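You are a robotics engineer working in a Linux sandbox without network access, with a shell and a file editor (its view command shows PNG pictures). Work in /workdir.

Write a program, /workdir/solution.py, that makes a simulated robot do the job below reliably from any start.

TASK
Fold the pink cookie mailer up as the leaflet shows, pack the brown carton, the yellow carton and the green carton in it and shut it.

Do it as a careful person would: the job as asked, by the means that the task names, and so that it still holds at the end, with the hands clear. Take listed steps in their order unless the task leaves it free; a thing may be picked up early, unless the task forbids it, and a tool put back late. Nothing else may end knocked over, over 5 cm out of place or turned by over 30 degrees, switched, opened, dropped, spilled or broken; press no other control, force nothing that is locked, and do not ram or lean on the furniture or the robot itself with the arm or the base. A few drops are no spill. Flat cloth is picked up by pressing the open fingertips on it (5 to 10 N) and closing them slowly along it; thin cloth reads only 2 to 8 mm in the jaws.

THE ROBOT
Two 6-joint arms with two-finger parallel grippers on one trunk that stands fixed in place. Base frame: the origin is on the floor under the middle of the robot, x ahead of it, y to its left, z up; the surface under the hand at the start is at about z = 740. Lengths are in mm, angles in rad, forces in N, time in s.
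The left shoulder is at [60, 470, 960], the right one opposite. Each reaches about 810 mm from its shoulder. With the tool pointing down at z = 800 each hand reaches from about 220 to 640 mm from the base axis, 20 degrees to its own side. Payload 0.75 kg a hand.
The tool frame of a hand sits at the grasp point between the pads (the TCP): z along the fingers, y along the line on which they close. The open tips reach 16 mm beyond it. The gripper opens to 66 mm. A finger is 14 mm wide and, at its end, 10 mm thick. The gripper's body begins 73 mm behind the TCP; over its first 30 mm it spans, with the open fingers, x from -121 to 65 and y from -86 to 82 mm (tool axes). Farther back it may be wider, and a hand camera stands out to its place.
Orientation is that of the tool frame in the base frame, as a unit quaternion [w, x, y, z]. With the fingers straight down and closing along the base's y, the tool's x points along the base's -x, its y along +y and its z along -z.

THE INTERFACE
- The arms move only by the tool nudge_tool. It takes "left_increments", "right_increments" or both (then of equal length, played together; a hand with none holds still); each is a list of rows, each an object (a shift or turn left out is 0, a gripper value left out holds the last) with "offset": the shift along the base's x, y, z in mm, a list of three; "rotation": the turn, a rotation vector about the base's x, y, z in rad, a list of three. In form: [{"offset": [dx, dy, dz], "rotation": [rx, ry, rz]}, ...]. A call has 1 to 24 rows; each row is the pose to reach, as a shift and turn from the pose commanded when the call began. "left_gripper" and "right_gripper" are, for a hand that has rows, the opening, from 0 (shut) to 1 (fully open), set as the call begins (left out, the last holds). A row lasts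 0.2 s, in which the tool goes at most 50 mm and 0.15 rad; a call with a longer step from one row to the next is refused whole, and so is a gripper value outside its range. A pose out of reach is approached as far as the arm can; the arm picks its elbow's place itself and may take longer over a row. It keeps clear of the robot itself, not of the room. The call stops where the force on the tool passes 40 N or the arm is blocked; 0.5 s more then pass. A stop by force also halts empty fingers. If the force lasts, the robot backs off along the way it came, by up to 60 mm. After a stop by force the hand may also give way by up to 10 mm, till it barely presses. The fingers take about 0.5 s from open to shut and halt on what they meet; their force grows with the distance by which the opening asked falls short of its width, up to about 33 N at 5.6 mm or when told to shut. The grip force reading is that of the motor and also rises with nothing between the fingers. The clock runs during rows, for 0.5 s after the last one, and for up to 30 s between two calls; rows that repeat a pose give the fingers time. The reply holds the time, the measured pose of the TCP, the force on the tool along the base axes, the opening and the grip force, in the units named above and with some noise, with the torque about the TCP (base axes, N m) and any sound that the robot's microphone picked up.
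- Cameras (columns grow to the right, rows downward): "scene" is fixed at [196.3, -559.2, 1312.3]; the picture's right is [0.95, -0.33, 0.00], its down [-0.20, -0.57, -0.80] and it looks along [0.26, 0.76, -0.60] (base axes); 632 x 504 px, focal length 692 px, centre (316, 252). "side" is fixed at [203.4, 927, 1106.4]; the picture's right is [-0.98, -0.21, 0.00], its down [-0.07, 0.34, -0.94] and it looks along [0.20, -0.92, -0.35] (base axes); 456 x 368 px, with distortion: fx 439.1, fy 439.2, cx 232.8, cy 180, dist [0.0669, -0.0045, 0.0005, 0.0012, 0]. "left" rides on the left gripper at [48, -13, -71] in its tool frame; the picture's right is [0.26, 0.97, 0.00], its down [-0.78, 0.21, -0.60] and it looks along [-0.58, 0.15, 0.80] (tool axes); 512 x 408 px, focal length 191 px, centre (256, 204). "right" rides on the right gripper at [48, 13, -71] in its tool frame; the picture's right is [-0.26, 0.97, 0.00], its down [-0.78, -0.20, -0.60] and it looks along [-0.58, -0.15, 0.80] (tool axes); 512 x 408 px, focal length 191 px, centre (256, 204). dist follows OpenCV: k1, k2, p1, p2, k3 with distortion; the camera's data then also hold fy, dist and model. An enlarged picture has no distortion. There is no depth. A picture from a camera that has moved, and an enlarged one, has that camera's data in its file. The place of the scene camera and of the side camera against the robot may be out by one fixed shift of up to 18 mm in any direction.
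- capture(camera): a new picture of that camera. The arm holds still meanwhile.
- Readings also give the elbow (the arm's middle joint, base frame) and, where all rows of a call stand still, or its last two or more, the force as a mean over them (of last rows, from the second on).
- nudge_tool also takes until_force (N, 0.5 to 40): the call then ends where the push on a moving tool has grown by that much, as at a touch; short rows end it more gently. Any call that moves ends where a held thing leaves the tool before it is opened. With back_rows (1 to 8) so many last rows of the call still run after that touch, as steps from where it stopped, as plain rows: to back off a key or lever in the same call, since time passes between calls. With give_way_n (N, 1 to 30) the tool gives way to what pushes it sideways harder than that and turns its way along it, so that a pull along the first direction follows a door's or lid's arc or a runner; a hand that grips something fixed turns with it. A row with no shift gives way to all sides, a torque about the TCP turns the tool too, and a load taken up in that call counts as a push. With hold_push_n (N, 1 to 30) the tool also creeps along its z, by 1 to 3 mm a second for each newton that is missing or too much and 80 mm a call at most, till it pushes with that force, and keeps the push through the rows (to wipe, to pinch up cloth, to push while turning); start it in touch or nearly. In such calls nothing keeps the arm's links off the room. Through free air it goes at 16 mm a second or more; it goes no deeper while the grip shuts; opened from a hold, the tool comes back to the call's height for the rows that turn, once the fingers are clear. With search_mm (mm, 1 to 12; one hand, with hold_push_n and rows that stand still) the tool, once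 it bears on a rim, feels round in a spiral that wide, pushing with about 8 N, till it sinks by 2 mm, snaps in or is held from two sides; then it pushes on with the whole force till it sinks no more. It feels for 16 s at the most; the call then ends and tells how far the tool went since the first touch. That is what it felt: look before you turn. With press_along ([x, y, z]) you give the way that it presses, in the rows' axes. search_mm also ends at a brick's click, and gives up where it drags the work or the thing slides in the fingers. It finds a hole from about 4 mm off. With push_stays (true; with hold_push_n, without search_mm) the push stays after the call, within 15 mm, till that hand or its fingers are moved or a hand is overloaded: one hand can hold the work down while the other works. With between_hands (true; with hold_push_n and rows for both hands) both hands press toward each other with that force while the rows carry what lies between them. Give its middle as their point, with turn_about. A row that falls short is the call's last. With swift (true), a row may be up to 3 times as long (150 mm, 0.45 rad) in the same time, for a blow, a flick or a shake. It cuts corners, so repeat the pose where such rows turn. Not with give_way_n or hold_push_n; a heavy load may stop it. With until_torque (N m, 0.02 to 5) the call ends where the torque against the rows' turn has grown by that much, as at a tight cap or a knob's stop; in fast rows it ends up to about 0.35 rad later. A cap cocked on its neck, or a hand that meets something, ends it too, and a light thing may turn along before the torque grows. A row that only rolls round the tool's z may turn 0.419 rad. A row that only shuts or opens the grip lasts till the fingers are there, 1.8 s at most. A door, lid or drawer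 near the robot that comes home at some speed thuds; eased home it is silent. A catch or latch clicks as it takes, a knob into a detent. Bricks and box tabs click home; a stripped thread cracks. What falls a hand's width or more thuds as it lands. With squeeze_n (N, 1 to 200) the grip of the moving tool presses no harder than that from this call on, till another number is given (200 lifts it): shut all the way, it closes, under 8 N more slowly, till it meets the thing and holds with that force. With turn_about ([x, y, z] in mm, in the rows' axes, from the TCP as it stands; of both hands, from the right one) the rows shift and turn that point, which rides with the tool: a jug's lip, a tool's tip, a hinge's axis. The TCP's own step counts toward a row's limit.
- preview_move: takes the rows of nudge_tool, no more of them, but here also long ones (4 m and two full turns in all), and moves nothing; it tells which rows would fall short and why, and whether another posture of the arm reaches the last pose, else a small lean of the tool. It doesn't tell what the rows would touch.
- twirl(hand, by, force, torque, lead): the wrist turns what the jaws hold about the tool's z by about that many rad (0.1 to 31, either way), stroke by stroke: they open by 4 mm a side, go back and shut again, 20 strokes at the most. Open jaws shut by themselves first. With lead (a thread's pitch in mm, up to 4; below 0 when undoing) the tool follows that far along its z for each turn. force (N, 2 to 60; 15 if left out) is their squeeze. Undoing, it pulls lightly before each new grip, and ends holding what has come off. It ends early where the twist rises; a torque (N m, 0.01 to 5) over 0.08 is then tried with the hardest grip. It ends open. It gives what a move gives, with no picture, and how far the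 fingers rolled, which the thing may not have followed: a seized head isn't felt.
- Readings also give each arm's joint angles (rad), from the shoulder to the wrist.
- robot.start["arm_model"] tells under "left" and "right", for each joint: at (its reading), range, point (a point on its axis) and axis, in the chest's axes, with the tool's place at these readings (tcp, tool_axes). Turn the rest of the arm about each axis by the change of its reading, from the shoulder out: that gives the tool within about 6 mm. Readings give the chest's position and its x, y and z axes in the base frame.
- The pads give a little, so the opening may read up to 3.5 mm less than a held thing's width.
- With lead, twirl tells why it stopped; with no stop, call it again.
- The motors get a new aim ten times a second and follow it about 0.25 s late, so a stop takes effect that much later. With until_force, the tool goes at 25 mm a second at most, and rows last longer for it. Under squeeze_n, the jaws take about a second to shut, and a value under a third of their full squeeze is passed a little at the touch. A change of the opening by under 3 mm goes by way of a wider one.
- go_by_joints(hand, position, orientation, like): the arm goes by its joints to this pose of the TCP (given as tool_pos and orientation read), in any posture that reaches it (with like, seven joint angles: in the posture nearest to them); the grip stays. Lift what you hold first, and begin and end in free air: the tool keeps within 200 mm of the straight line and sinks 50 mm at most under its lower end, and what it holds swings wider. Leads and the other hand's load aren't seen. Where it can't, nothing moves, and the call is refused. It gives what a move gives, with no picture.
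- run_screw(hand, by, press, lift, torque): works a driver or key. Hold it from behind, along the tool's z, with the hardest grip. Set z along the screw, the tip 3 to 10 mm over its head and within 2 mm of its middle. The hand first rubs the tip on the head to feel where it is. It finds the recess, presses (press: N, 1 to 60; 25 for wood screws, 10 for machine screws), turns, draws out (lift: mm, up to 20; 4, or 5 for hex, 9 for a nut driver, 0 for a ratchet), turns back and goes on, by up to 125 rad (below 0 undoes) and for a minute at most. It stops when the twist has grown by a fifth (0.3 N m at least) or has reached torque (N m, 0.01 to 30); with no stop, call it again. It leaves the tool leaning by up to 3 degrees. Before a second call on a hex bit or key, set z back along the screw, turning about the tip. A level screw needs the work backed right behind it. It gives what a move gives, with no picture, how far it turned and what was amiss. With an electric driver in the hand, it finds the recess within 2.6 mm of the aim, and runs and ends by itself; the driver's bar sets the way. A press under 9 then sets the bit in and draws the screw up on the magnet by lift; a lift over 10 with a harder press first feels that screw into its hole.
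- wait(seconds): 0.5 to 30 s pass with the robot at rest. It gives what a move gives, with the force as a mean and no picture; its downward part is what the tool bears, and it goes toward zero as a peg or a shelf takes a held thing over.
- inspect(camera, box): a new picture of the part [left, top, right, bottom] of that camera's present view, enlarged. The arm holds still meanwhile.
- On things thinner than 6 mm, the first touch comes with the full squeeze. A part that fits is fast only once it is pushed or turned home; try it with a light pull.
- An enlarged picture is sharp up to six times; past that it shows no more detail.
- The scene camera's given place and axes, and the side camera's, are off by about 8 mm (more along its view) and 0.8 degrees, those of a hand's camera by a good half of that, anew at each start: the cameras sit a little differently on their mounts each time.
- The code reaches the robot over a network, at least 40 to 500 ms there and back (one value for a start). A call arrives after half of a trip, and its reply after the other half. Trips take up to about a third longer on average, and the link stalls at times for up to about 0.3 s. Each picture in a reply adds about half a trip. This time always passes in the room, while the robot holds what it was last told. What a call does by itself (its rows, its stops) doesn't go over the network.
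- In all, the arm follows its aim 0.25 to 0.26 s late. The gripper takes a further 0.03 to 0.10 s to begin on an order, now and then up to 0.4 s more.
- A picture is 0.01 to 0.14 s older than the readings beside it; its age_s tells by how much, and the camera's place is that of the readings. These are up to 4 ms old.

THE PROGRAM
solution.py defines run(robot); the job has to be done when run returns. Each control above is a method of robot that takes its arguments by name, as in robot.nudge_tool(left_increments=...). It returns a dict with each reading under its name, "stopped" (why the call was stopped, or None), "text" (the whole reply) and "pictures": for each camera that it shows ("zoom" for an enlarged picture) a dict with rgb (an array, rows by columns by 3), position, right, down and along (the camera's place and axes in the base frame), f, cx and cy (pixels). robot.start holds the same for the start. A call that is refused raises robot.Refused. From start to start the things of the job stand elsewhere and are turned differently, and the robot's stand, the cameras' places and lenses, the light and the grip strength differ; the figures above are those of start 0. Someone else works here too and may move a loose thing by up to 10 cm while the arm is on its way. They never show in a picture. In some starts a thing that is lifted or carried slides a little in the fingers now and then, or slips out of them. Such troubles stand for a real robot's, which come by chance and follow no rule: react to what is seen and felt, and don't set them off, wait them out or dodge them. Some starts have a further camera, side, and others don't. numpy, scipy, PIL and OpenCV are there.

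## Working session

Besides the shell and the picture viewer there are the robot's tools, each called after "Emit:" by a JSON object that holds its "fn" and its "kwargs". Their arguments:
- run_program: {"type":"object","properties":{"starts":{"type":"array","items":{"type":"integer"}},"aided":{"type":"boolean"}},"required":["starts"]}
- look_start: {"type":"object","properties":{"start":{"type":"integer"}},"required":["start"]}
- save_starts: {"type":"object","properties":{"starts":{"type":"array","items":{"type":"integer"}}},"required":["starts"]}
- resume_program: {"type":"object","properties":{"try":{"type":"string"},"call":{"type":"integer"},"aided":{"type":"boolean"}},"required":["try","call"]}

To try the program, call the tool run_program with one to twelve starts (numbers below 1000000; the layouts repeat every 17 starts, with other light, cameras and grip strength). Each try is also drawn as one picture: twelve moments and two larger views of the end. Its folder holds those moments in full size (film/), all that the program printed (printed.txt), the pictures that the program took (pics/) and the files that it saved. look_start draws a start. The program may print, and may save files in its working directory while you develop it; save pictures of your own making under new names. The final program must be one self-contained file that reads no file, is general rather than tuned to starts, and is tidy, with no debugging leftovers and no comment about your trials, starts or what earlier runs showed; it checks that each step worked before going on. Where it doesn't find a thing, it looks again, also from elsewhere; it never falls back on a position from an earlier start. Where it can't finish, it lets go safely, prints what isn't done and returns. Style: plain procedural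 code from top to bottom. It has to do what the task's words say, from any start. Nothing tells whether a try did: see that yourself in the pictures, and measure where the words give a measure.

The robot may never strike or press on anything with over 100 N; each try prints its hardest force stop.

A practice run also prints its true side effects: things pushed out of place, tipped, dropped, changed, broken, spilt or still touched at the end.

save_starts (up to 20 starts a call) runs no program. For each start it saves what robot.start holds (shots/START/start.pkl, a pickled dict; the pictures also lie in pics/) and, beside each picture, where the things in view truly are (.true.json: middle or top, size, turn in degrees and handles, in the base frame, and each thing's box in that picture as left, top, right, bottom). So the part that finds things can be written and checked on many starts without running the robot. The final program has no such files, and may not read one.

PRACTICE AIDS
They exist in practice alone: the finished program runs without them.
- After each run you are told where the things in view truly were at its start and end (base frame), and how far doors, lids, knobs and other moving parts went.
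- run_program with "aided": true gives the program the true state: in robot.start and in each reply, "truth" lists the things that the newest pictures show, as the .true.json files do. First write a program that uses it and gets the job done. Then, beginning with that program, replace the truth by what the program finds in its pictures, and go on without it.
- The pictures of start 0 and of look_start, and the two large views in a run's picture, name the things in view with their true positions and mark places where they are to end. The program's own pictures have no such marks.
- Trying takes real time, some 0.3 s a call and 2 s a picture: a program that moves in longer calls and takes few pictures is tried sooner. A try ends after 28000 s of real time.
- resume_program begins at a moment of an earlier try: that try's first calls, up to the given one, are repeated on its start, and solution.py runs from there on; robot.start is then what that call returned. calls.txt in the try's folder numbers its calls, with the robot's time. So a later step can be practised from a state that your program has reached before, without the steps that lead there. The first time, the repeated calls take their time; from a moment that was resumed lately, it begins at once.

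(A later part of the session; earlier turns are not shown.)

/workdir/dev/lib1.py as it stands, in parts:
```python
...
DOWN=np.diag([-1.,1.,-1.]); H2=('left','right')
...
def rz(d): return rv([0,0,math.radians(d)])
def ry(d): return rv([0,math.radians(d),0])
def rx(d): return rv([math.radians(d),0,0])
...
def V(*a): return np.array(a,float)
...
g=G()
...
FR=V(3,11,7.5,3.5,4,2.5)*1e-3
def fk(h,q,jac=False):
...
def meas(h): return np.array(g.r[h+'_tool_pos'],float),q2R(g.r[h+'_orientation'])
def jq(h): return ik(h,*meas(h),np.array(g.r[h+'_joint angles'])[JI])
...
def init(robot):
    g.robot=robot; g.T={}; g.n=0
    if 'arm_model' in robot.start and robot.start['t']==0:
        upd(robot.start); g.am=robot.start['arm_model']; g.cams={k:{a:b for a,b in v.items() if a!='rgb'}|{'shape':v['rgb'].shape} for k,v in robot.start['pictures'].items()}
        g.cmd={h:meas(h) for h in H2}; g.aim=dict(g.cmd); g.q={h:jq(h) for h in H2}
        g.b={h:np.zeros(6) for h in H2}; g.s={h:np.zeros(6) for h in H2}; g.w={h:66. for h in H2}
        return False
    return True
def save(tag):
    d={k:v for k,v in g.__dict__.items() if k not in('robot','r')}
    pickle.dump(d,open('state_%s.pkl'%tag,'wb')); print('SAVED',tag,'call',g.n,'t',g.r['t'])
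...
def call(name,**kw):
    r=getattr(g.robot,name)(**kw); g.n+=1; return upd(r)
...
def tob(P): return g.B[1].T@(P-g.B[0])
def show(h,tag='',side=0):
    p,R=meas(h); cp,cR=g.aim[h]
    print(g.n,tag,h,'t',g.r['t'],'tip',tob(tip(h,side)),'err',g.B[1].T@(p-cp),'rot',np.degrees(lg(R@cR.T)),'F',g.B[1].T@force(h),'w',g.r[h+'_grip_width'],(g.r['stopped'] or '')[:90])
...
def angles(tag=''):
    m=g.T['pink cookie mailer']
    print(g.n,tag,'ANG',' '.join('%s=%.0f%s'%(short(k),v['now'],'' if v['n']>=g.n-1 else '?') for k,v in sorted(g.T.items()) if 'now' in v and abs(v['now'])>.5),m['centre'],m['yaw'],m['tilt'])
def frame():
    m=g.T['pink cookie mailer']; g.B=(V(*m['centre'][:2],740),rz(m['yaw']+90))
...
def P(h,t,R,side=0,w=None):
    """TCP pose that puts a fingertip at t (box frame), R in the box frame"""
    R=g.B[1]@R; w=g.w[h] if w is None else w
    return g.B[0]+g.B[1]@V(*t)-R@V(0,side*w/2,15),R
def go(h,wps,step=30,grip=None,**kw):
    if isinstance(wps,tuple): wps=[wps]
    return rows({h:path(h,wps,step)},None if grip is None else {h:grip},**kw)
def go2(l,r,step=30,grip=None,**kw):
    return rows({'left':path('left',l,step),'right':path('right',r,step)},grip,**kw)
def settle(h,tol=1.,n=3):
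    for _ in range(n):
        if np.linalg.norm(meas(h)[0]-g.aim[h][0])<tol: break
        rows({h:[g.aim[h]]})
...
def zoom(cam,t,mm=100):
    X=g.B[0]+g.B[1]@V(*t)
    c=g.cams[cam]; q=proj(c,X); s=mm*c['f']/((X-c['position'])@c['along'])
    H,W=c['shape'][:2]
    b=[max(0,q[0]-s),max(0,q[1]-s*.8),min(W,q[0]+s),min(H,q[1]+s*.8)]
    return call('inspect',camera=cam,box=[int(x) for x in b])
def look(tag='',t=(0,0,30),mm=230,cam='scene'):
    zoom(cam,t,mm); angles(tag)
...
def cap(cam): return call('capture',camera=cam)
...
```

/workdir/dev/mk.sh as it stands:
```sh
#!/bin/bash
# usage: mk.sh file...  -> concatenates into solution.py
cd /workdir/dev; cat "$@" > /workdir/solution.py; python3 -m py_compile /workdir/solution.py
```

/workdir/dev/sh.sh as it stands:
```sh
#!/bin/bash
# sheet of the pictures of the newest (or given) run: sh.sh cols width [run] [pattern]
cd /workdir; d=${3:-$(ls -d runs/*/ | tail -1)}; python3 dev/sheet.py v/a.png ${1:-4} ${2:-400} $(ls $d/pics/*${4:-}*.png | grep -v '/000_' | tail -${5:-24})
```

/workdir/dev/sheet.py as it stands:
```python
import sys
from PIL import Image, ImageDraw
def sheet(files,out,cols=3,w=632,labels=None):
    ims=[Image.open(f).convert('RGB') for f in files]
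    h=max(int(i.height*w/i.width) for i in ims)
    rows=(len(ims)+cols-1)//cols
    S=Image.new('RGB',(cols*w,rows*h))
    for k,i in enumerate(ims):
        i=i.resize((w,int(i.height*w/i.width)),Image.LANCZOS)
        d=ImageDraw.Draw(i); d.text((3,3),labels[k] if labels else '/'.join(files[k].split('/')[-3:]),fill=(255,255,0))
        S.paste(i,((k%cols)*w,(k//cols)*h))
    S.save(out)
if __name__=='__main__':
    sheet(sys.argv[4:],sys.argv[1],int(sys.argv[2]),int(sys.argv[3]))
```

Emit:
{"fn": "run_program", "kwargs": {"starts": [12], "aided": true}}

```text
start 12: the program ran to its end; ended at 23 s after 19 calls; force stops 1, the hardest at 65 N; side effects: none; picture: runs/006_start12/film.png
truly, at the start (base frame, mm): pink cookie mailer middle [359.0, 110.0, 741.0], turned -81.0 degrees; brown carton middle [499.0, -126.0, 754.0], turned -180.0 degrees; pink cookie mailer inside top [363.0, 111.0, 743.0], turned -81.0 degrees; yellow carton middle [381.0, -163.0, 754.0], turned 39.0 degrees; green carton middle [273.0, -218.0, 754.0], turned 24.0 degrees; orange star disc middle [368.0, -436.0, 760.0], turned -90.0 degrees; blue clover disc middle [448.0, -436.0, 760.0], turned -90.0 degrees; pink cookie mailer right inner wall middle [386.0, -74.0, 741.0], turned to -0.0 degrees (shut 90.0, open 0.0); wooden disc rest middle [368.0, -436.0, 749.0], turned -90.0 degrees; yellow flower disc middle [288.0, -436.0, 760.0], turned -90.0 degrees; pink cookie mailer right wall top middle [382.0, -43.0, 741.0], turned to -0.0 degrees (shut 90.0, open 0.0); pink cookie mailer front wall middle [279.0, 99.0, 741.0], turned to 0.0 degrees (shut 90.0, open 0.0); red press knob middle [543.0, -436.0, 754.0], turned -90.0 degrees; pink cookie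 mailer left front ear middle [264.0, 210.0, 741.0], turned to -0.0 degrees (shut 90.0, open 0.0); pink cookie mailer right outer wall middle [377.0, -11.0, 741.0], turned to -0.0 degrees (shut 90.0, open 0.0); pink cookie mailer right front ear middle [297.0, -12.0, 741.0], turned to -0.0 degrees (shut 90.0, open 0.0)
truly, at the end (base frame, mm): pink cookie mailer middle [359.0, 110.0, 741.0], turned -81.0 degrees; brown carton middle [499.0, -126.0, 754.0], turned -180.0 degrees; pink cookie mailer inside top [363.0, 111.0, 743.0], turned -81.0 degrees; yellow carton middle [381.0, -163.0, 754.0], turned 39.0 degrees; green carton middle [273.0, -218.0, 754.0], turned 24.0 degrees; pink cookie mailer left inner wall middle [331.0, 295.0, 741.0], turned to -0.0 degrees (shut 90.0, open 0.0); pink cookie mailer back wall middle [438.0, 122.0, 741.0], turned to -0.0 degrees (shut 90.0, open 0.0); pink cookie mailer left wall top middle [336.0, 264.0, 741.0], turned to -0.0 degrees (shut 90.0, open 0.0); pink cookie mailer front wall middle [279.0, 99.0, 741.0], turned to 0.0 degrees (shut 90.0, open 0.0); pink cookie mailer right outer wall middle [377.0, -11.0, 741.0], turned to -0.0 degrees (shut 90.0, open 0.0); pink cookie mailer right back ear middle [454.0, 11.0, 741.0], turned to 0.0 degrees (shut 90.0, open 0.0); pink cookie mailer right front ear middle [297.0, -12.0, 741.0], turned to -0.0 degrees (shut 90.0, open 0.0); pink cookie mailer left outer wall middle [340.0, 232.0, 741.0], turned to -0.0 degrees (shut 90.0, open 0.0); pink cookie mailer right wall top middle [382.0, -43.0, 741.0], turned to -0.0 degrees (shut 90.0, open 0.0); pink cookie mailer left front ear middle [264.0, 210.0, 741.0], turned to -0.0 degrees (shut 90.0, open 0.0); pink cookie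 mailer right inner wall middle [386.0, -74.0, 741.0], turned to -0.0 degrees (shut 90.0, open 0.0)
truly, parts that move: pink cookie mailer right inner wall turns from 90 (shut) to 0 (open) degrees: -0 at the start, -0 to -0 on the way, -0 at the end; pink cookie mailer right wall top turns from 90 (shut) to 0 (open) degrees: -0 at the start, -0 to -0 on the way, -0 at the end; pink cookie mailer front wall turns from 90 (shut) to 0 (open) degrees: 0 at the start, 0 to 0 on the way, 0 at the end; pink cookie mailer left front ear turns from 90 (shut) to 0 (open) degrees: -0 at the start, -0 to -0 on the way, -0 at the end; pink cookie mailer right outer wall turns from 90 (shut) to 0 (open) degrees: -0 at the start, -0 to -0 on the way, -0 at the end; pink cookie mailer right front ear turns from 90 (shut) to 0 (open) degrees: -0 at the start, -0 to -0 on the way, -0 at the end; pink cookie mailer back wall turns from 90 (shut) to 0 (open) degrees: -0 at the start, -0 to -0 on the way, -0 at the end; pink cookie mailer left inner wall turns from 90 (shut) to 0 (open) degrees: -0 at the start, -0 to -0 on the way, -0 at the end
1  left t 3.5 tip [-28.6 236.4  65.8] err [-3.2  2.1  5.9] rot [-1.   0.2  0.7] F [-1.1 -1.4  0.9] w 65.7 
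1  right t 3.5 tip [ -3.2 -24.5  52.6] err [-3.2 -4.3 -7.3] rot [-0.9  0.  -0.4] F [-6.4 -6.3  0.4] w 0.0 
2  left t 4.8 tip [-27.  236.1  18.8] err [-2.1  1.1  0.7] rot [ 0.1  0.1 -0.5] F [-3.1  1.   2.4] w 65.7 
2  right t 4.8 tip [ -1.  -20.4  15.1] err [-1.  -0.3 -2.9] rot [-0.1  0.2 -0. ] F [-4.9 -5.7  1.9] w 0.0 
5 settled left t 8.0 tip [-24.3 235.7  17.4] err [ 0.6  0.7 -0.7] rot [ 0.2 -0.1 -0. ] F [ 3.1 -1.2 -3.7] w 65.7 
8 settled right t 11.2 tip [  0.6 -21.3  15.8] err [ 0.6 -1.2 -2.1] rot [-0.6 -0.  -0.2] F [-2.9 -2.8 -0.9] w 0.0 
13 hold right t 16.6 tip [  0.4 -18.1  11.2] err [0.3 1.7 8.1] rot [ 0.8 -0.  -0.1] F [-4.3 -4.1  1.6] w 0.0 
17 touch left t 20.8 tip [-23.7 235.1  10.4] err [1.4 1.  4. ] rot [-0.5 -0.1  0.7] F [-11.8  14.3  29.3] w 64.4 
SAVED a call 17 t 20.8
STOP stopped in row 3 (left hand): the force on the tool passed its limit at 65 N (the readings are from after the stop); the commanded pose is now the measured one
ABORT stopped in row 3 (left hand): the force on the tool passed its limit at 65 N (the readings are from after the stop); the commanded pose is now the measured one
18  left t 22.1 tip [-23.3 211.9  33.8] err [ 1.5 15.3  4.4] rot [-0.5  0.3  1.4] F [-3.5  0.8  7. ] w 65.4 stopped in row 3 (left hand): the force on the tool passed its limit at 65 N (the readings
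18  right t 22.1 tip [  0.7 -17.9  10. ] err [0.7 1.8 6.9] rot [ 1.  -0.  -0.1] F [0.5 0.2 0.8] w 0.0 stopped in row 3 (left hand): the force on the tool passed its limit at 65 N (the readings
19 abort ANG  [359.0, 110.0, 741.0] -81.0 0
```

```bash
cd /workdir; dev/sh.sh 4 400; head -14 $(ls -d runs/*/ | tail -1)/printed.txt
```

```text
1  left t 3.5 tip [-28.6 236.4  65.8] err [-3.2  2.1  5.9] rot [-1.   0.2  0.7] F [-1.1 -1.4  0.9] w 65.7 
1  right t 3.5 tip [ -3.2 -24.5  52.6] err [-3.2 -4.3 -7.3] rot [-0.9  0.  -0.4] F [-6.4 -6.3  0.4] w 0.0 
2  left t 4.8 tip [-27.  236.1  18.8] err [-2.1  1.1  0.7] rot [ 0.1  0.1 -0.5] F [-3.1  1.   2.4] w 65.7 
2  right t 4.8 tip [ -1.  -20.4  15.1] err [-1.  -0.3 -2.9] rot [-0.1  0.2 -0. ] F [-4.9 -5.7  1.9] w 0.0 
5 settled left t 8.0 tip [-24.3 235.7  17.4] err [ 0.6  0.7 -0.7] rot [ 0.2 -0.1 -0. ] F [ 3.1 -1.2 -3.7] w 65.7 
8 settled right t 11.2 tip [  0.6 -21.3  15.8] err [ 0.6 -1.2 -2.1] rot [-0.6 -0.  -0.2] F [-2.9 -2.8 -0.9] w 0.0 
13 hold right t 16.6 tip [  0.4 -18.1  11.2] err [0.3 1.7 8.1] rot [ 0.8 -0.  -0.1] F [-4.3 -4.1  1.6] w 0.0 
17 touch left t 20.8 tip [-23.7 235.1  10.4] err [1.4 1.  4. ] rot [-0.5 -0.1  0.7] F [-11.8  14.3  29.3] w 64.4 
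SAVED a call 17 t 20.8
STOP stopped in row 3 (left hand): the force on the tool passed its limit at 65 N (the readings are from after the stop); the commanded pose is now the measured one
ABORT stopped in row 3 (left hand): the force on the tool passed its limit at 65 N (the readings are from after the stop); the commanded pose is now the measured one
18  left t 22.1 tip [-23.3 211.9  33.8] err [ 1.5 15.3  4.4] rot [-0.5  0.3  1.4] F [-3.5  0.8  7. ] w 65.4 stopped in row 3 (left hand): the force on the tool passed its limit at 65 N (the readings
18  right t 22.1 tip [  0.7 -17.9  10. ] err [0.7 1.8 6.9] rot [ 1.  -0.  -0.1] F [0.5 0.2 0.8] w 0.0 stopped in row 3 (left hand): the force on the tool passed its limit at 65 N (the readings
19 abort ANG  [359.0, 110.0, 741.0] -81.0 0
```

View /workdir/v/a.png

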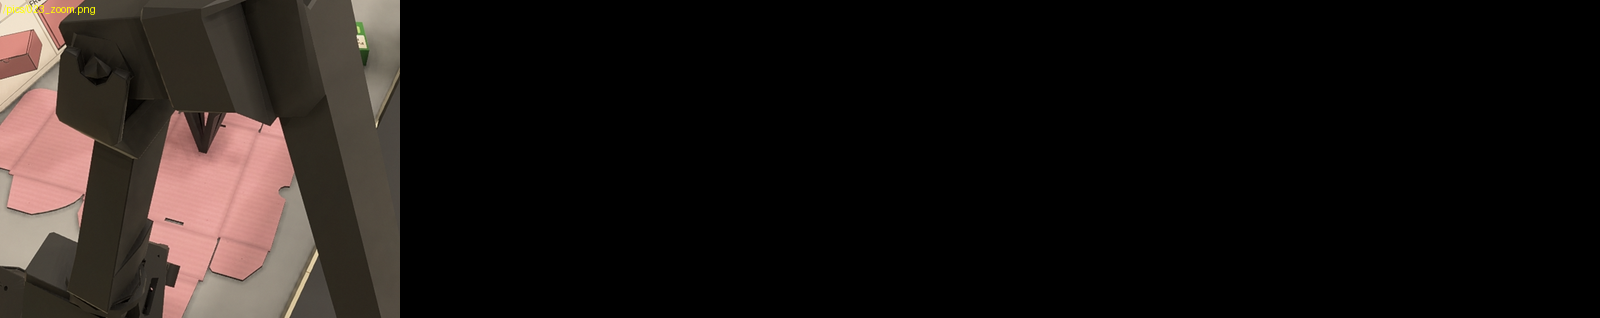

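```bash
cd /workdir; cat >> dev/lib1.py <<'E'
def extra(r): return ' | '.join(l for l in r['text'].split('\n') if not l.startswith(('t:','left_','right_','chest','left joints','right joints','stops so')))
def resync(h):
    q=jq(h); g.q[h]=q; g.aim[h]=meas(h); g.cmd[h]=fk(h,q+g.b[h]+FR*g.s[h])
def push(h,offs,n,along=(0,0,-1),**kw):
    r=call('nudge_tool',**{h+'_increments':[{'offset':(g.B[1]@V(*o)).tolist()} for o in offs]},hold_push_n=n,press_along=(g.B[1]@V(*along)).tolist(),**kw)
    print('   ',extra(r)); resync(h); return r
E
cat > dev/e.py <<'E'
def main(robot):
    init(robot); frame()
    RH=rx(25)@DOWN; RL=rx(-45)@DOWN
    go2([P('left',(-25,235,60),RL,1)],[P('right',(0,-20,60),RH,w=0)],grip={'right':0})
    go2([P('left',(-25,235,22),RL,1)],[P('right',(0,-20,22),RH)]); show('left','',1); show('right')
    push('right',[(0,0,0)]*10,10,push_stays=True); show('right','hold')
    push('left',[(0,0,0)]*10,1); show('left','touch',1); show('right')
    save('a'); cap('left')
    for k in range(4):
        push('left',[(0,-2*j,0) for j in range(1,7)],1); show('left','',1); cap('left'); angles()
    save('b')
    for a in (30,60,90):
        arc=[P('left',(-25,93+100*math.cos(math.radians(b)),10+100*math.sin(math.radians(b))),RL,1) for b in range(a-20,a+1,10)]
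        go('left',arc,step=10,free=False); show('left',a,1); look('',(0,130,50),130,'side')
    go('left',P('left',(-25,220,110),RL,1)); look('released',(0,130,50),130,'side')
    save('c')
E
dev/mk.sh lib1.py e.py
```

```text
(no output)
```

Emit:
{"fn": "run_program", "kwargs": {"starts": [12], "aided": true}}

```text
start 12: the program ran to its end; ended at 32 s after 21 calls; force stops 1, the hardest at 40 N; side effects: order box is still touched; picture: runs/007_start12/film.png
truly, at the start (base frame, mm): pink cookie mailer middle [359.0, 110.0, 741.0], turned -81.0 degrees; brown carton middle [499.0, -126.0, 754.0], turned -180.0 degrees; pink cookie mailer inside top [363.0, 111.0, 743.0], turned -81.0 degrees; yellow carton middle [381.0, -163.0, 754.0], turned 39.0 degrees; green carton middle [273.0, -218.0, 754.0], turned 24.0 degrees; orange star disc middle [368.0, -436.0, 760.0], turned -90.0 degrees; blue clover disc middle [448.0, -436.0, 760.0], turned -90.0 degrees; pink cookie mailer right inner wall middle [386.0, -74.0, 741.0], turned to -0.0 degrees (shut 90.0, open 0.0); wooden disc rest middle [368.0, -436.0, 749.0], turned -90.0 degrees; yellow flower disc middle [288.0, -436.0, 760.0], turned -90.0 degrees; pink cookie mailer right wall top middle [382.0, -43.0, 741.0], turned to -0.0 degrees (shut 90.0, open 0.0); pink cookie mailer front wall middle [279.0, 99.0, 741.0], turned to 0.0 degrees (shut 90.0, open 0.0); red press knob middle [543.0, -436.0, 754.0], turned -90.0 degrees; pink cookie mailer left front ear middle [264.0, 210.0, 741.0], turned to -0.0 degrees (shut 90.0, open 0.0); pink cookie mailer right outer wall middle [377.0, -11.0, 741.0], turned to -0.0 degrees (shut 90.0, open 0.0); pink cookie mailer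 right front ear middle [297.0, -12.0, 741.0], turned to -0.0 degrees (shut 90.0, open 0.0)
truly, at the end (base frame, mm): pink cookie mailer middle [362.0, 115.0, 741.0], turned -81.0 degrees; brown carton middle [499.0, -126.0, 754.0], turned -180.0 degrees; pink cookie mailer inside top [366.0, 116.0, 743.0], turned -81.0 degrees; yellow carton middle [381.0, -163.0, 754.0], turned 39.0 degrees; green carton middle [273.0, -218.0, 754.0], turned 24.0 degrees; pink cookie mailer back wall middle [442.0, 128.0, 742.0], turned to 0.0 degrees (shut 90.0, open 0.0); pink cookie mailer front wall middle [283.0, 103.0, 742.0], turned to 0.1 degrees (shut 90.0, open 0.0); pink cookie mailer right outer wall middle [380.0, -6.0, 742.0], turned to 0.1 degrees (shut 90.0, open 0.0); pink cookie mailer right back ear middle [457.0, 16.0, 742.0], turned to 0.0 degrees (shut 90.0, open 0.0); pink cookie mailer right front ear middle [301.0, -8.0, 742.0], turned to 0.0 degrees (shut 90.0, open 0.0); pink cookie mailer right wall top middle [385.0, -38.0, 742.0], turned to -0.0 degrees (shut 90.0, open 0.0); pink cookie mailer left outer wall middle [344.0, 237.0, 742.0], turned to 0.0 degrees (shut 90.0, open 0.0); pink cookie mailer left inner wall middle [334.0, 300.0, 742.0], turned to 0.0 degrees (shut 90.0, open 0.0); pink cookie mailer right inner wall middle [390.0, -69.0, 742.0], turned to -0.0 degrees (shut 90.0, open 0.0); pink cookie mailer lid middle [520.0, 139.0, 742.0], turned to -0.0 degrees (shut 90.0, open 0.0); pink cookie mailer left back ear middle [423.0, 238.0, 742.0], turned to 0.0 degrees (shut 90.0, open 0.0)
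truly, parts that move: pink cookie mailer right inner wall turns from 90 (shut) to 0 (open) degrees: -0 at the start, -0 to -0 on the way, -0 at the end; pink cookie mailer right wall top turns from 90 (shut) to 0 (open) degrees: -0 at the start, -0 to -0 on the way, -0 at the end; pink cookie mailer front wall turns from 90 (shut) to 0 (open) degrees: 0 at the start, 0 to 0.1 on the way, 0.1 at the end; pink cookie mailer left front ear turns from 90 (shut) to 0 (open) degrees: -0 at the start, -0 to -0 on the way, 0 at the end; pink cookie mailer right outer wall turns from 90 (shut) to 0 (open) degrees: -0 at the start, -0 to 0.1 on the way, 0.1 at the end; pink cookie mailer right front ear turns from 90 (shut) to 0 (open) degrees: -0 at the start, -0 to -0 on the way, 0 at the end; pink cookie mailer back wall turns from 90 (shut) to 0 (open) degrees: -0 at the start, -0 to -0 on the way, 0 at the end; pink cookie mailer left inner wall turns from 90 (shut) to 0 (open) degrees: -0 at the start, -0 to -0 on the way, 0 at the end
2  left t 4.7 tip [-27.3 235.6  22.8] err [-2.3  0.8  0.7] rot [-0.1  0.  -0.2] F [-3.2  0.8  2.3] w 65.7 
2  right t 4.7 tip [ -0.9 -20.8  19. ] err [-0.8 -0.8 -3. ] rot [-0.3  0.1 -0. ] F [-3.4 -4.5  1.9] w 0.0 
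    
3 hold right t 7.5 tip [  1.5 -17.1   4.1] err [0. 0. 0.] rot [0. 0. 0.] F [-7.2 -7.7 11.9] w 0.0 
    
4 touch left t 10.4 tip [-26.3 235.2  18.4] err [0. 0. 0.] rot [0. 0. 0.] F [-2.3  1.3  2.1] w 65.7 
4  right t 10.4 tip [  1.6 -16.6   4.2] err [0.1 0.5 0.1] rot [ 0.1 -0.1 -0. ] F [-5.5 -6.9  9.6] w 0.0 
SAVED a call 4 t 10.4
    
6  left t 12.9 tip [-26.8 224.1  16. ] err [0. 0. 0.] rot [0. 0. 0.] F [-2.1  1.1  1.3] w 65.7 
7  ANG  [361.0, 115.0, 741.0] -82.0 0
    
8  left t 15.4 tip [-26.4 212.2  13. ] err [0. 0. 0.] rot [0. 0. 0.] F [-2.4  1.4  2.6] w 65.7 
9  ANG  [361.0, 116.0, 741.0] -82.0 0
    
10  left t 17.9 tip [-26.3 201.1  10.6] err [0. 0. 0.] rot [0. 0. 0.] F [-2.8  4.1  5.5] w 65.7 
11  ANG  [361.0, 116.0, 741.0] -82.0 0
    stopped in row 6 (left hand): the force on the tool passed its limit at 40 N (the readings are from after the stop); the commanded pose is now the measured one
12  left t 20.6 tip [-25.9 198.5  10.8] err [0. 0. 0.] rot [0. 0. 0.] F [-2.1  2.5  5.4] w 65.8 stopped in row 6 (left hand): the force on the tool passed its limit at 40 N (the readings
13  ANG  [362.0, 115.0, 741.0] -81.0 0
SAVED b call 13 t 20.6
14 30 left t 23.2 tip [-25.6 179.9  62.2] err [-0.2  0.4  2.3] rot [-0.2  0.5  0.2] F [ 0.1  0.3 -2.9] w 66.0 
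15  ANG  [362.0, 115.0, 741.0] -81.0 0
16 60 left t 25.8 tip [-25.3 142.3  97.2] err [ 0.  -0.4  0.8] rot [-0.6  0.4  0.4] F [-0.1  0.4 -2.6] w 66.0 
17  ANG  [362.0, 115.0, 741.0] -81.0 0
18 90 left t 28.6 tip [-25.9  91.6 111.8] err [-0.9 -1.1  1.9] rot [-0.4 -0.3  0.3] F [-2.4  2.3  0.1] w 66.0 
19  ANG  [362.0, 115.0, 741.0] -81.0 0
21 released ANG  [362.0, 115.0, 741.0] -81.0 0
SAVED c call 21 t 31.1
```

```bash
cd /workdir; dev/sh.sh 5 380; head -14 $(ls -d runs/*/ | tail -1)/printed.txt
```

```text
2  left t 4.7 tip [-27.3 235.6  22.8] err [-2.3  0.8  0.7] rot [-0.1  0.  -0.2] F [-3.2  0.8  2.3] w 65.7 
2  right t 4.7 tip [ -0.9 -20.8  19. ] err [-0.8 -0.8 -3. ] rot [-0.3  0.1 -0. ] F [-3.4 -4.5  1.9] w 0.0 
    
3 hold right t 7.5 tip [  1.5 -17.1   4.1] err [0. 0. 0.] rot [0. 0. 0.] F [-7.2 -7.7 11.9] w 0.0 
    
4 touch left t 10.4 tip [-26.3 235.2  18.4] err [0. 0. 0.] rot [0. 0. 0.] F [-2.3  1.3  2.1] w 65.7 
4  right t 10.4 tip [  1.6 -16.6   4.2] err [0.1 0.5 0.1] rot [ 0.1 -0.1 -0. ] F [-5.5 -6.9  9.6] w 0.0 
SAVED a call 4 t 10.4
    
6  left t 12.9 tip [-26.8 224.1  16. ] err [0. 0. 0.] rot [0. 0. 0.] F [-2.1  1.1  1.3] w 65.7 
7  ANG  [361.0, 115.0, 741.0] -82.0 0
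    
8  left t 15.4 tip [-26.4 212.2  13. ] err [0. 0. 0.] rot [0. 0. 0.] F [-2.4  1.4  2.6] w 65.7 
9  ANG  [361.0, 116.0, 741.0] -82.0 0
```

View /workdir/v/a.png

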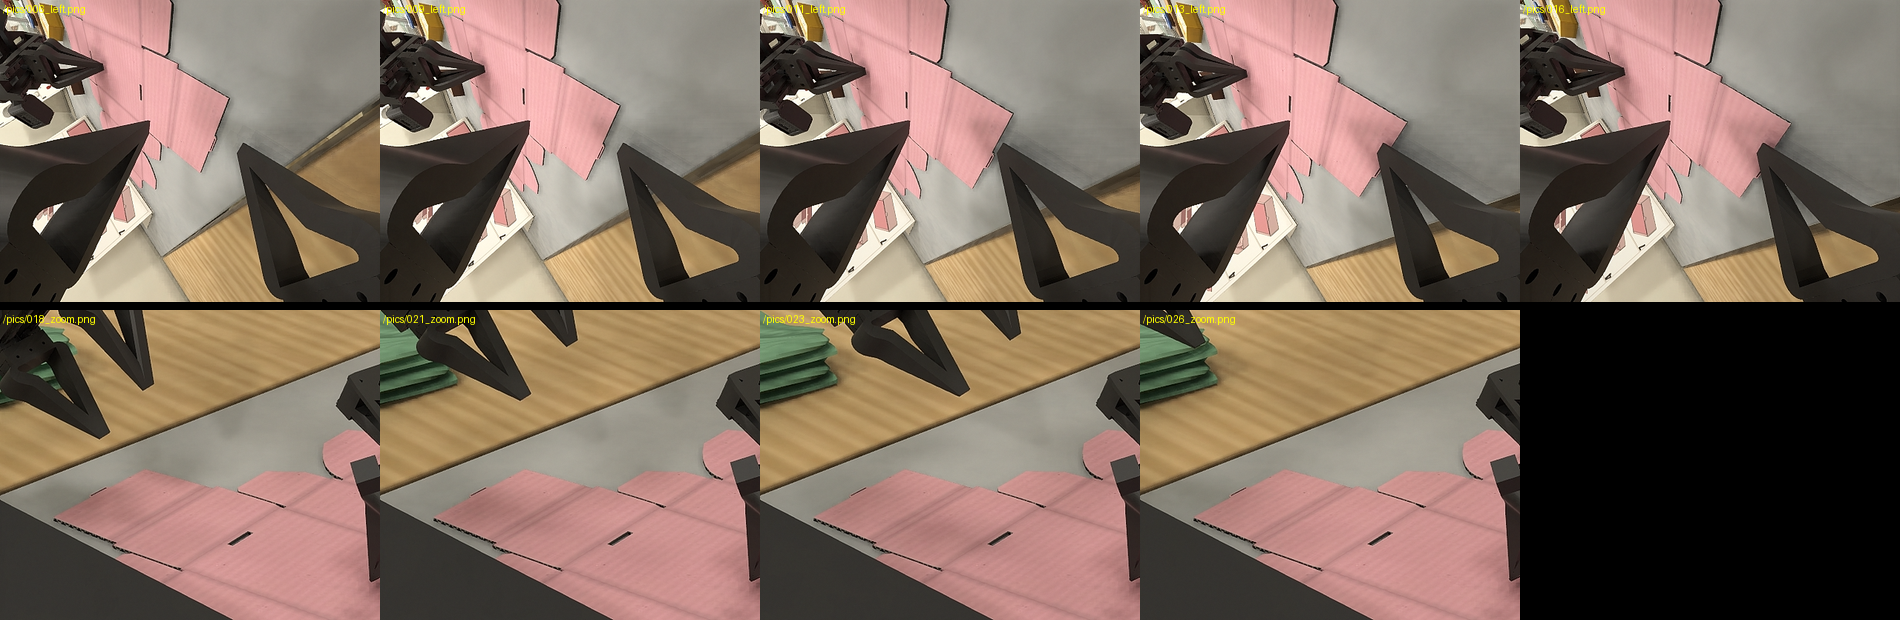

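```bash
cd /workdir; cat > dev/e.py <<'E'
def main(robot):
    init(robot); frame()
    RH=rx(25)@DOWN; RL=rx(-45)@DOWN
    go2([P('left',(-25,235,60),RL,1)],[P('right',(0,-20,60),RH,w=0)],grip={'right':0})
    go2([P('left',(-25,235,18),RL,1)],[P('right',(0,-20,14),RH)]); show('left','',1); show('right')
    push('right',[(0,0,0)]*10,10,push_stays=True); show('right','hold')
    push('left',[(0,0,0)]*14,3); show('left','touch',1); show('right')
    save('a'); cap('left')
    for k in range(5):
        push('left',[(0,-1*j,0) for j in range(1,9)],1); show('left','',1); cap('left'); angles()
    save('b')
    for a in (30,60,90):
        arc=[P('left',(-25,93+100*math.cos(math.radians(b)),10+100*math.sin(math.radians(b))),RL,1) for b in range(a-20,a+1,10)]
        go('left',arc,step=10,free=False); show('left',a,1); look('',(0,130,50),130,'side')
    go('left',P('left',(-25,220,110),RL,1)); look('released',(0,130,50),130,'side')
    save('c')
E
dev/mk.sh lib1.py e.py
```

```text
(no output)
```

Emit:
{"fn": "run_program", "kwargs": {"starts": [12], "aided": true}}

```text
start 12: the program ran to its end; ended at 37 s after 23 calls; force stops 0; side effects: order box is still touched; picture: runs/008_start12/film.png
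truly, at the start (base frame, mm): pink cookie mailer middle [359.0, 110.0, 741.0], turned -81.0 degrees; brown carton middle [499.0, -126.0, 754.0], turned -180.0 degrees; pink cookie mailer inside top [363.0, 111.0, 743.0], turned -81.0 degrees; yellow carton middle [381.0, -163.0, 754.0], turned 39.0 degrees; green carton middle [273.0, -218.0, 754.0], turned 24.0 degrees; orange star disc middle [368.0, -436.0, 760.0], turned -90.0 degrees; blue clover disc middle [448.0, -436.0, 760.0], turned -90.0 degrees; pink cookie mailer right inner wall middle [386.0, -74.0, 741.0], turned to -0.0 degrees (shut 90.0, open 0.0); wooden disc rest middle [368.0, -436.0, 749.0], turned -90.0 degrees; yellow flower disc middle [288.0, -436.0, 760.0], turned -90.0 degrees; pink cookie mailer right wall top middle [382.0, -43.0, 741.0], turned to -0.0 degrees (shut 90.0, open 0.0); pink cookie mailer front wall middle [279.0, 99.0, 741.0], turned to 0.0 degrees (shut 90.0, open 0.0); red press knob middle [543.0, -436.0, 754.0], turned -90.0 degrees; pink cookie mailer left front ear middle [264.0, 210.0, 741.0], turned to -0.0 degrees (shut 90.0, open 0.0); pink cookie mailer right outer wall middle [377.0, -11.0, 741.0], turned to -0.0 degrees (shut 90.0, open 0.0); pink cookie mailer right front ear middle [297.0, -12.0, 741.0], turned to -0.0 degrees (shut 90.0, open 0.0)
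truly, at the end (base frame, mm): pink cookie mailer middle [363.0, 117.0, 741.0], turned -82.0 degrees; brown carton middle [499.0, -126.0, 754.0], turned -180.0 degrees; pink cookie mailer inside top [367.0, 118.0, 743.0], turned -82.0 degrees; yellow carton middle [381.0, -163.0, 754.0], turned 39.0 degrees; green carton middle [273.0, -218.0, 754.0], turned 24.0 degrees; pink cookie mailer back wall middle [442.0, 129.0, 742.0], turned to 0.0 degrees (shut 90.0, open 0.0); pink cookie mailer front wall middle [283.0, 106.0, 742.0], turned to 0.1 degrees (shut 90.0, open 0.0); pink cookie mailer right outer wall middle [381.0, -4.0, 742.0], turned to 0.1 degrees (shut 90.0, open 0.0); pink cookie mailer right back ear middle [457.0, 18.0, 742.0], turned to 0.0 degrees (shut 90.0, open 0.0); pink cookie mailer right front ear middle [301.0, -5.0, 742.0], turned to 0.0 degrees (shut 90.0, open 0.0); pink cookie mailer right wall top middle [385.0, -36.0, 742.0], turned to -0.0 degrees (shut 90.0, open 0.0); pink cookie mailer left outer wall middle [345.0, 238.0, 742.0], turned to 0.0 degrees (shut 90.0, open 0.0); pink cookie mailer left inner wall middle [335.0, 302.0, 742.0], turned to 0.1 degrees (shut 90.0, open 0.0); pink cookie mailer right inner wall middle [390.0, -67.0, 742.0], turned to -0.0 degrees (shut 90.0, open 0.0); pink cookie mailer lid middle [520.0, 141.0, 742.0], turned to 0.0 degrees (shut 90.0, open 0.0); pink cookie mailer left wall top middle [340.0, 270.0, 742.0], turned to -0.1 degrees (shut 90.0, open 0.0)
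truly, parts that move: pink cookie mailer right inner wall turns from 90 (shut) to 0 (open) degrees: -0 at the start, -0 to -0 on the way, -0 at the end; pink cookie mailer right wall top turns from 90 (shut) to 0 (open) degrees: -0 at the start, -0 to -0 on the way, -0 at the end; pink cookie mailer front wall turns from 90 (shut) to 0 (open) degrees: 0 at the start, 0 to 0.1 on the way, 0.1 at the end; pink cookie mailer left front ear turns from 90 (shut) to 0 (open) degrees: -0 at the start, -0 to -0 on the way, 0 at the end; pink cookie mailer right outer wall turns from 90 (shut) to 0 (open) degrees: -0 at the start, -0 to 0.1 on the way, 0.1 at the end; pink cookie mailer right front ear turns from 90 (shut) to 0 (open) degrees: -0 at the start, -0 to -0 on the way, 0 at the end; pink cookie mailer back wall turns from 90 (shut) to 0 (open) degrees: -0 at the start, -0 to -0 on the way, 0 at the end; pink cookie mailer left inner wall turns from 90 (shut) to 0 (open) degrees: -0 at the start, -0 to 0.1 on the way, 0.1 at the end
2  left t 5.0 tip [-27.9 236.1  18.1] err [-2.7  1.3  0.1] rot [-0.2  0.3 -0.1] F [-3.1  1.   2.7] w 65.7 
2  right t 5.0 tip [  0.3 -20.   11.6] err [ 0.2 -0.  -2.4] rot [ 0.2 -0.1 -0.5] F [-5.3 -6.7  2.1] w 0.0 
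    
3 hold right t 7.8 tip [  3.7 -14.2   4.3] err [0. 0. 0.] rot [0. 0. 0.] F [-7.2 -8.1 10.4] w 0.0 
    
4 touch left t 11.4 tip [-27.8 236.3  10.3] err [0. 0. 0.] rot [0. 0. 0.] F [-1.9  1.   4.4] w 65.4 
4  right t 11.4 tip [  4.1 -13.7   4.2] err [ 0.4  0.4 -0.2] rot [ 0.1 -0.   0.2] F [-6.4 -8.4 11.8] w 0.0 
SAVED a call 4 t 11.4
    
6  left t 14.4 tip [-30.9 229.7  10.4] err [0. 0. 0.] rot [0. 0. 0.] F [-1.1  2.  -1.8] w 66.3 
7  ANG  [362.0, 117.0, 741.0] -82.0 0
    
8  left t 17.4 tip [-27.5 220.7  11.4] err [0. 0. 0.] rot [0. 0. 0.] F [-2.1  1.3  1. ] w 66.3 
9  ANG  [362.0, 117.0, 741.0] -82.0 0
    
10  left t 20.4 tip [-27.1 216.6  10.1] err [0. 0. 0.] rot [0. 0. 0.] F [-3.4 11.9 11.2] w 65.6 
11  ANG  [362.0, 117.0, 741.0] -82.0 0
    
12  left t 23.4 tip [-29.4 205.9  11.2] err [0. 0. 0.] rot [0. 0. 0.] F [-1.9  0.7  0.2] w 66.0 
13  ANG  [362.0, 118.0, 741.0] -82.0 0
    
14  left t 26.3 tip [-27.2 201.5  10. ] err [0. 0. 0.] rot [0. 0. 0.] F [-5.5 12.7  8.7] w 66.0 
15  ANG  [362.0, 118.0, 741.0] -82.0 0
SAVED b call 15 t 26.3
16 30 left t 29.1 tip [-24.5 174.8  61.7] err [ 0.6 -4.7  1.8] rot [-0.3  0.2 -0.4] F [-0.3  0.7 -2.5] w 66.0 
17  ANG  [363.0, 117.0, 741.0] -82.0 0
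18 60 left t 31.6 tip [-23.7 137.   97.4] err [ 1.3 -5.6  1. ] rot [-0.6 -0.  -0.2] F [-0.2  0.8 -2.8] w 66.0 
19  ANG  [363.0, 117.0, 741.0] -82.0 0
20 90 left t 34.1 tip [-24.2  86.1 112.7] err [ 0.5 -6.5  2.9] rot [-0.5 -0.5 -0.1] F [-2.8  2.9  1.8] w 66.0 
21  ANG  [363.0, 117.0, 741.0] -82.0 0
23 released ANG  [363.0, 117.0, 741.0] -82.0 0
SAVED c call 23 t 36.4
```

```bash
cd /workdir; dev/sh.sh 5 380; head -8 $(ls -d runs/*/ | tail -1)/printed.txt
```

```text
2  left t 5.0 tip [-27.9 236.1  18.1] err [-2.7  1.3  0.1] rot [-0.2  0.3 -0.1] F [-3.1  1.   2.7] w 65.7 
2  right t 5.0 tip [  0.3 -20.   11.6] err [ 0.2 -0.  -2.4] rot [ 0.2 -0.1 -0.5] F [-5.3 -6.7  2.1] w 0.0 
    
3 hold right t 7.8 tip [  3.7 -14.2   4.3] err [0. 0. 0.] rot [0. 0. 0.] F [-7.2 -8.1 10.4] w 0.0 
    
4 touch left t 11.4 tip [-27.8 236.3  10.3] err [0. 0. 0.] rot [0. 0. 0.] F [-1.9  1.   4.4] w 65.4 
4  right t 11.4 tip [  4.1 -13.7   4.2] err [ 0.4  0.4 -0.2] rot [ 0.1 -0.   0.2] F [-6.4 -8.4 11.8] w 0.0 
SAVED a call 4 t 11.4
```

View /workdir/v/a.png

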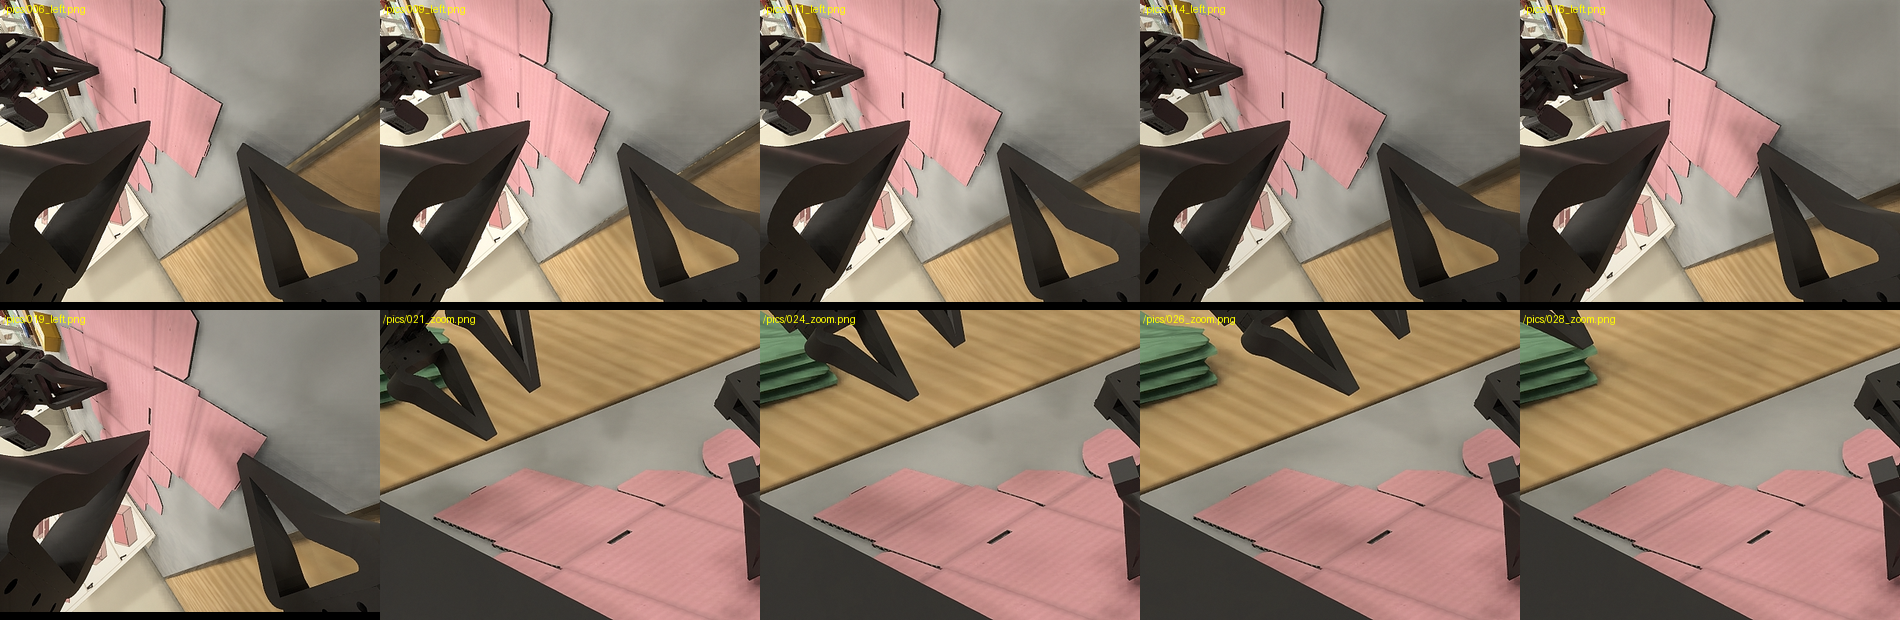

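```bash
cd /workdir; cat > dev/e.py <<'E'
def main(robot):
    init(robot); frame()
    c=g.cams['side']; X=V(330,230,900); print(c['position'])
    d=X-c['position']; d/=np.linalg.norm(d)
    z=V(0,0,-1); z=z-d*(z@d); z/=np.linalg.norm(z)
    for k,x in enumerate((d,np.cross(d,z))):
        if x[0]>0 and k==1: x=-x
        R=np.column_stack([x,np.cross(z,x),z])
        go('left',(X,R),grip=40); settle('left')
        print(meas('left'))
        zoom('side',tob(X-35*z),60); zoom('side',tob(X-110*z),170)
    go2([(V(300,60,1010),DOWN)],[(V(330,-300,1000),DOWN)],grip={'left':66})
    go('left',(V(300,110,1000),rz(9)@ry(-8)@DOWN))
    cap('left')
    for b in ([40,0,200,128],[180,0,340,128],[320,0,480,128]): call('inspect',camera='left',box=b)
    go('left',(V(330,350,1000),DOWN))
    for t in ((0,-150,0),(-70,-80,0),(90,-80,0),(190,-70,0),(0,150,0),(-70,80,0),(90,80,0),(190,70,0)): zoom('scene',t,90)
E
dev/mk.sh lib1.py e.py
```

```text
(no output)
```

Emit:
{"fn": "run_program", "kwargs": {"starts": [12], "aided": true}}

```text
start 12: the program ran to its end; ended at 26 s after 24 calls; force stops 0; side effects: none; picture: runs/009_start12/film.png
truly, at the start (base frame, mm): pink cookie mailer middle [359.0, 110.0, 741.0], turned -81.0 degrees; brown carton middle [499.0, -126.0, 754.0], turned -180.0 degrees; pink cookie mailer inside top [363.0, 111.0, 743.0], turned -81.0 degrees; yellow carton middle [381.0, -163.0, 754.0], turned 39.0 degrees; green carton middle [273.0, -218.0, 754.0], turned 24.0 degrees; orange star disc middle [368.0, -436.0, 760.0], turned -90.0 degrees; blue clover disc middle [448.0, -436.0, 760.0], turned -90.0 degrees; pink cookie mailer right inner wall middle [386.0, -74.0, 741.0], turned to -0.0 degrees (shut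 90.0, open 0.0); wooden disc rest middle [368.0, -436.0, 749.0], turned -90.0 degrees; yellow flower disc middle [288.0, -436.0, 760.0], turned -90.0 degrees; pink cookie mailer right wall top middle [382.0, -43.0, 741.0], turned to -0.0 degrees (shut 90.0, open 0.0); pink cookie mailer front wall middle [279.0, 99.0, 741.0], turned to 0.0 degrees (shut 90.0, open 0.0); red press knob middle [543.0, -436.0, 754.0], turned -90.0 degrees; pink cookie mailer left front ear middle [264.0, 210.0, 741.0], turned to -0.0 degrees (shut 90.0, open 0.0); pink cookie mailer right outer wall middle [377.0, -11.0, 741.0], turned to -0.0 degrees (shut 90.0, open 0.0); pink cookie mailer right front ear middle [297.0, -12.0, 741.0], turned to -0.0 degrees (shut 90.0, open 0.0)
truly, at the end (base frame, mm): pink cookie mailer middle [359.0, 110.0, 741.0], turned -81.0 degrees; brown carton middle [499.0, -126.0, 754.0], turned -180.0 degrees; pink cookie mailer inside top [363.0, 111.0, 743.0], turned -81.0 degrees; yellow carton middle [381.0, -163.0, 754.0], turned 39.0 degrees; green carton middle [273.0, -218.0, 754.0], turned 24.0 degrees; pink cookie mailer left inner wall middle [331.0, 295.0, 741.0], turned to -0.0 degrees (shut 90.0, open 0.0); orange star disc middle [368.0, -436.0, 760.0], turned -90.0 degrees; pink cookie mailer left wall top middle [336.0, 264.0, 741.0], turned to -0.0 degrees (shut 90.0, open 0.0); yellow flower disc middle [288.0, -436.0, 760.0], turned -90.0 degrees; pink cookie mailer left outer wall middle [340.0, 232.0, 741.0], turned to -0.0 degrees (shut 90.0, open 0.0); wooden disc rest middle [368.0, -436.0, 749.0], turned -90.0 degrees; blue clover disc middle [448.0, -436.0, 760.0], turned -90.0 degrees; pink cookie mailer left back ear middle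 [420.0, 233.0, 741.0], turned to 0.0 degrees (shut 90.0, open 0.0); pink cookie mailer left front ear middle [264.0, 210.0, 741.0], turned to -0.0 degrees (shut 90.0, open 0.0); pink cookie mailer left lid wing middle [501.0, 236.0, 741.0], turned to 0.0 degrees (shut 90.0, open 0.0); clear press barrel middle [498.0, -516.0, 787.0], turned -90.0 degrees
truly, parts that move: pink cookie mailer right inner wall turns from 90 (shut) to 0 (open) degrees: -0 at the start, -0 to -0 on the way, -0 at the end; pink cookie mailer right wall top turns from 90 (shut) to 0 (open) degrees: -0 at the start, -0 to -0 on the way, -0 at the end; pink cookie mailer front wall turns from 90 (shut) to 0 (open) degrees: 0 at the start, 0 to 0 on the way, 0 at the end; pink cookie mailer left front ear turns from 90 (shut) to 0 (open) degrees: -0 at the start, -0 to -0 on the way, -0 at the end; pink cookie mailer right outer wall turns from 90 (shut) to 0 (open) degrees: -0 at the start, -0 to -0 on the way, -0 at the end; pink cookie mailer right front ear turns from 90 (shut) to 0 (open) degrees: -0 at the start, -0 to -0 on the way, -0 at the end; pink cookie mailer left outer wall turns from 90 (shut) to 0 (open) degrees: -0 at the start, -0 to -0 on the way, -0 at the end; pink cookie mailer left wall top turns from 90 (shut) to 0 (open) degrees: -0 at the start, -0 to -0 on the way, -0 at the end
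[-242.3 -480.6 1218.8]
(array([329.9, 229.7, 900.2]), array([[ 0.6,  0.8, -0.2],
       [ 0.7, -0.6, -0.3],
       [-0.3,  0. , -0.9]]))
(array([329.7, 230.8, 900.1]), array([[-0.8,  0.6, -0.2],
       [ 0.6,  0.7, -0.3],
       [-0. , -0.3, -0.9]]))
```

```bash
cd /workdir; d=$(ls -d runs/*/ | tail -1); ls $d/pics/*.png | tr '\n' ' '; python3 dev/sheet.py v/a.png 2 800 $(ls $d/pics/*zoom.png | head -4)
```

```text
runs/009_start12//pics/000_left.png runs/009_start12//pics/000_right.png runs/009_start12//pics/000_scene.png runs/009_start12//pics/000_side.png runs/009_start12//pics/006_zoom.png runs/009_start12//pics/007_zoom.png runs/009_start12//pics/010_zoom.png runs/009_start12//pics/011_zoom.png runs/009_start12//pics/014_left.png runs/009_start12//pics/015_zoom.png runs/009_start12//pics/017_zoom.png runs/009_start12//pics/018_zoom.png runs/009_start12//pics/020_zoom.png runs/009_start12//pics/021_zoom.png runs/009_start12//pics/022_zoom.png runs/009_start12//pics/023_zoom.png runs/009_start12//pics/025_zoom.png runs/009_start12//pics/026_zoom.png runs/009_start12//pics/027_zoom.png runs/009_start12//pics/028_zoom.png 
```

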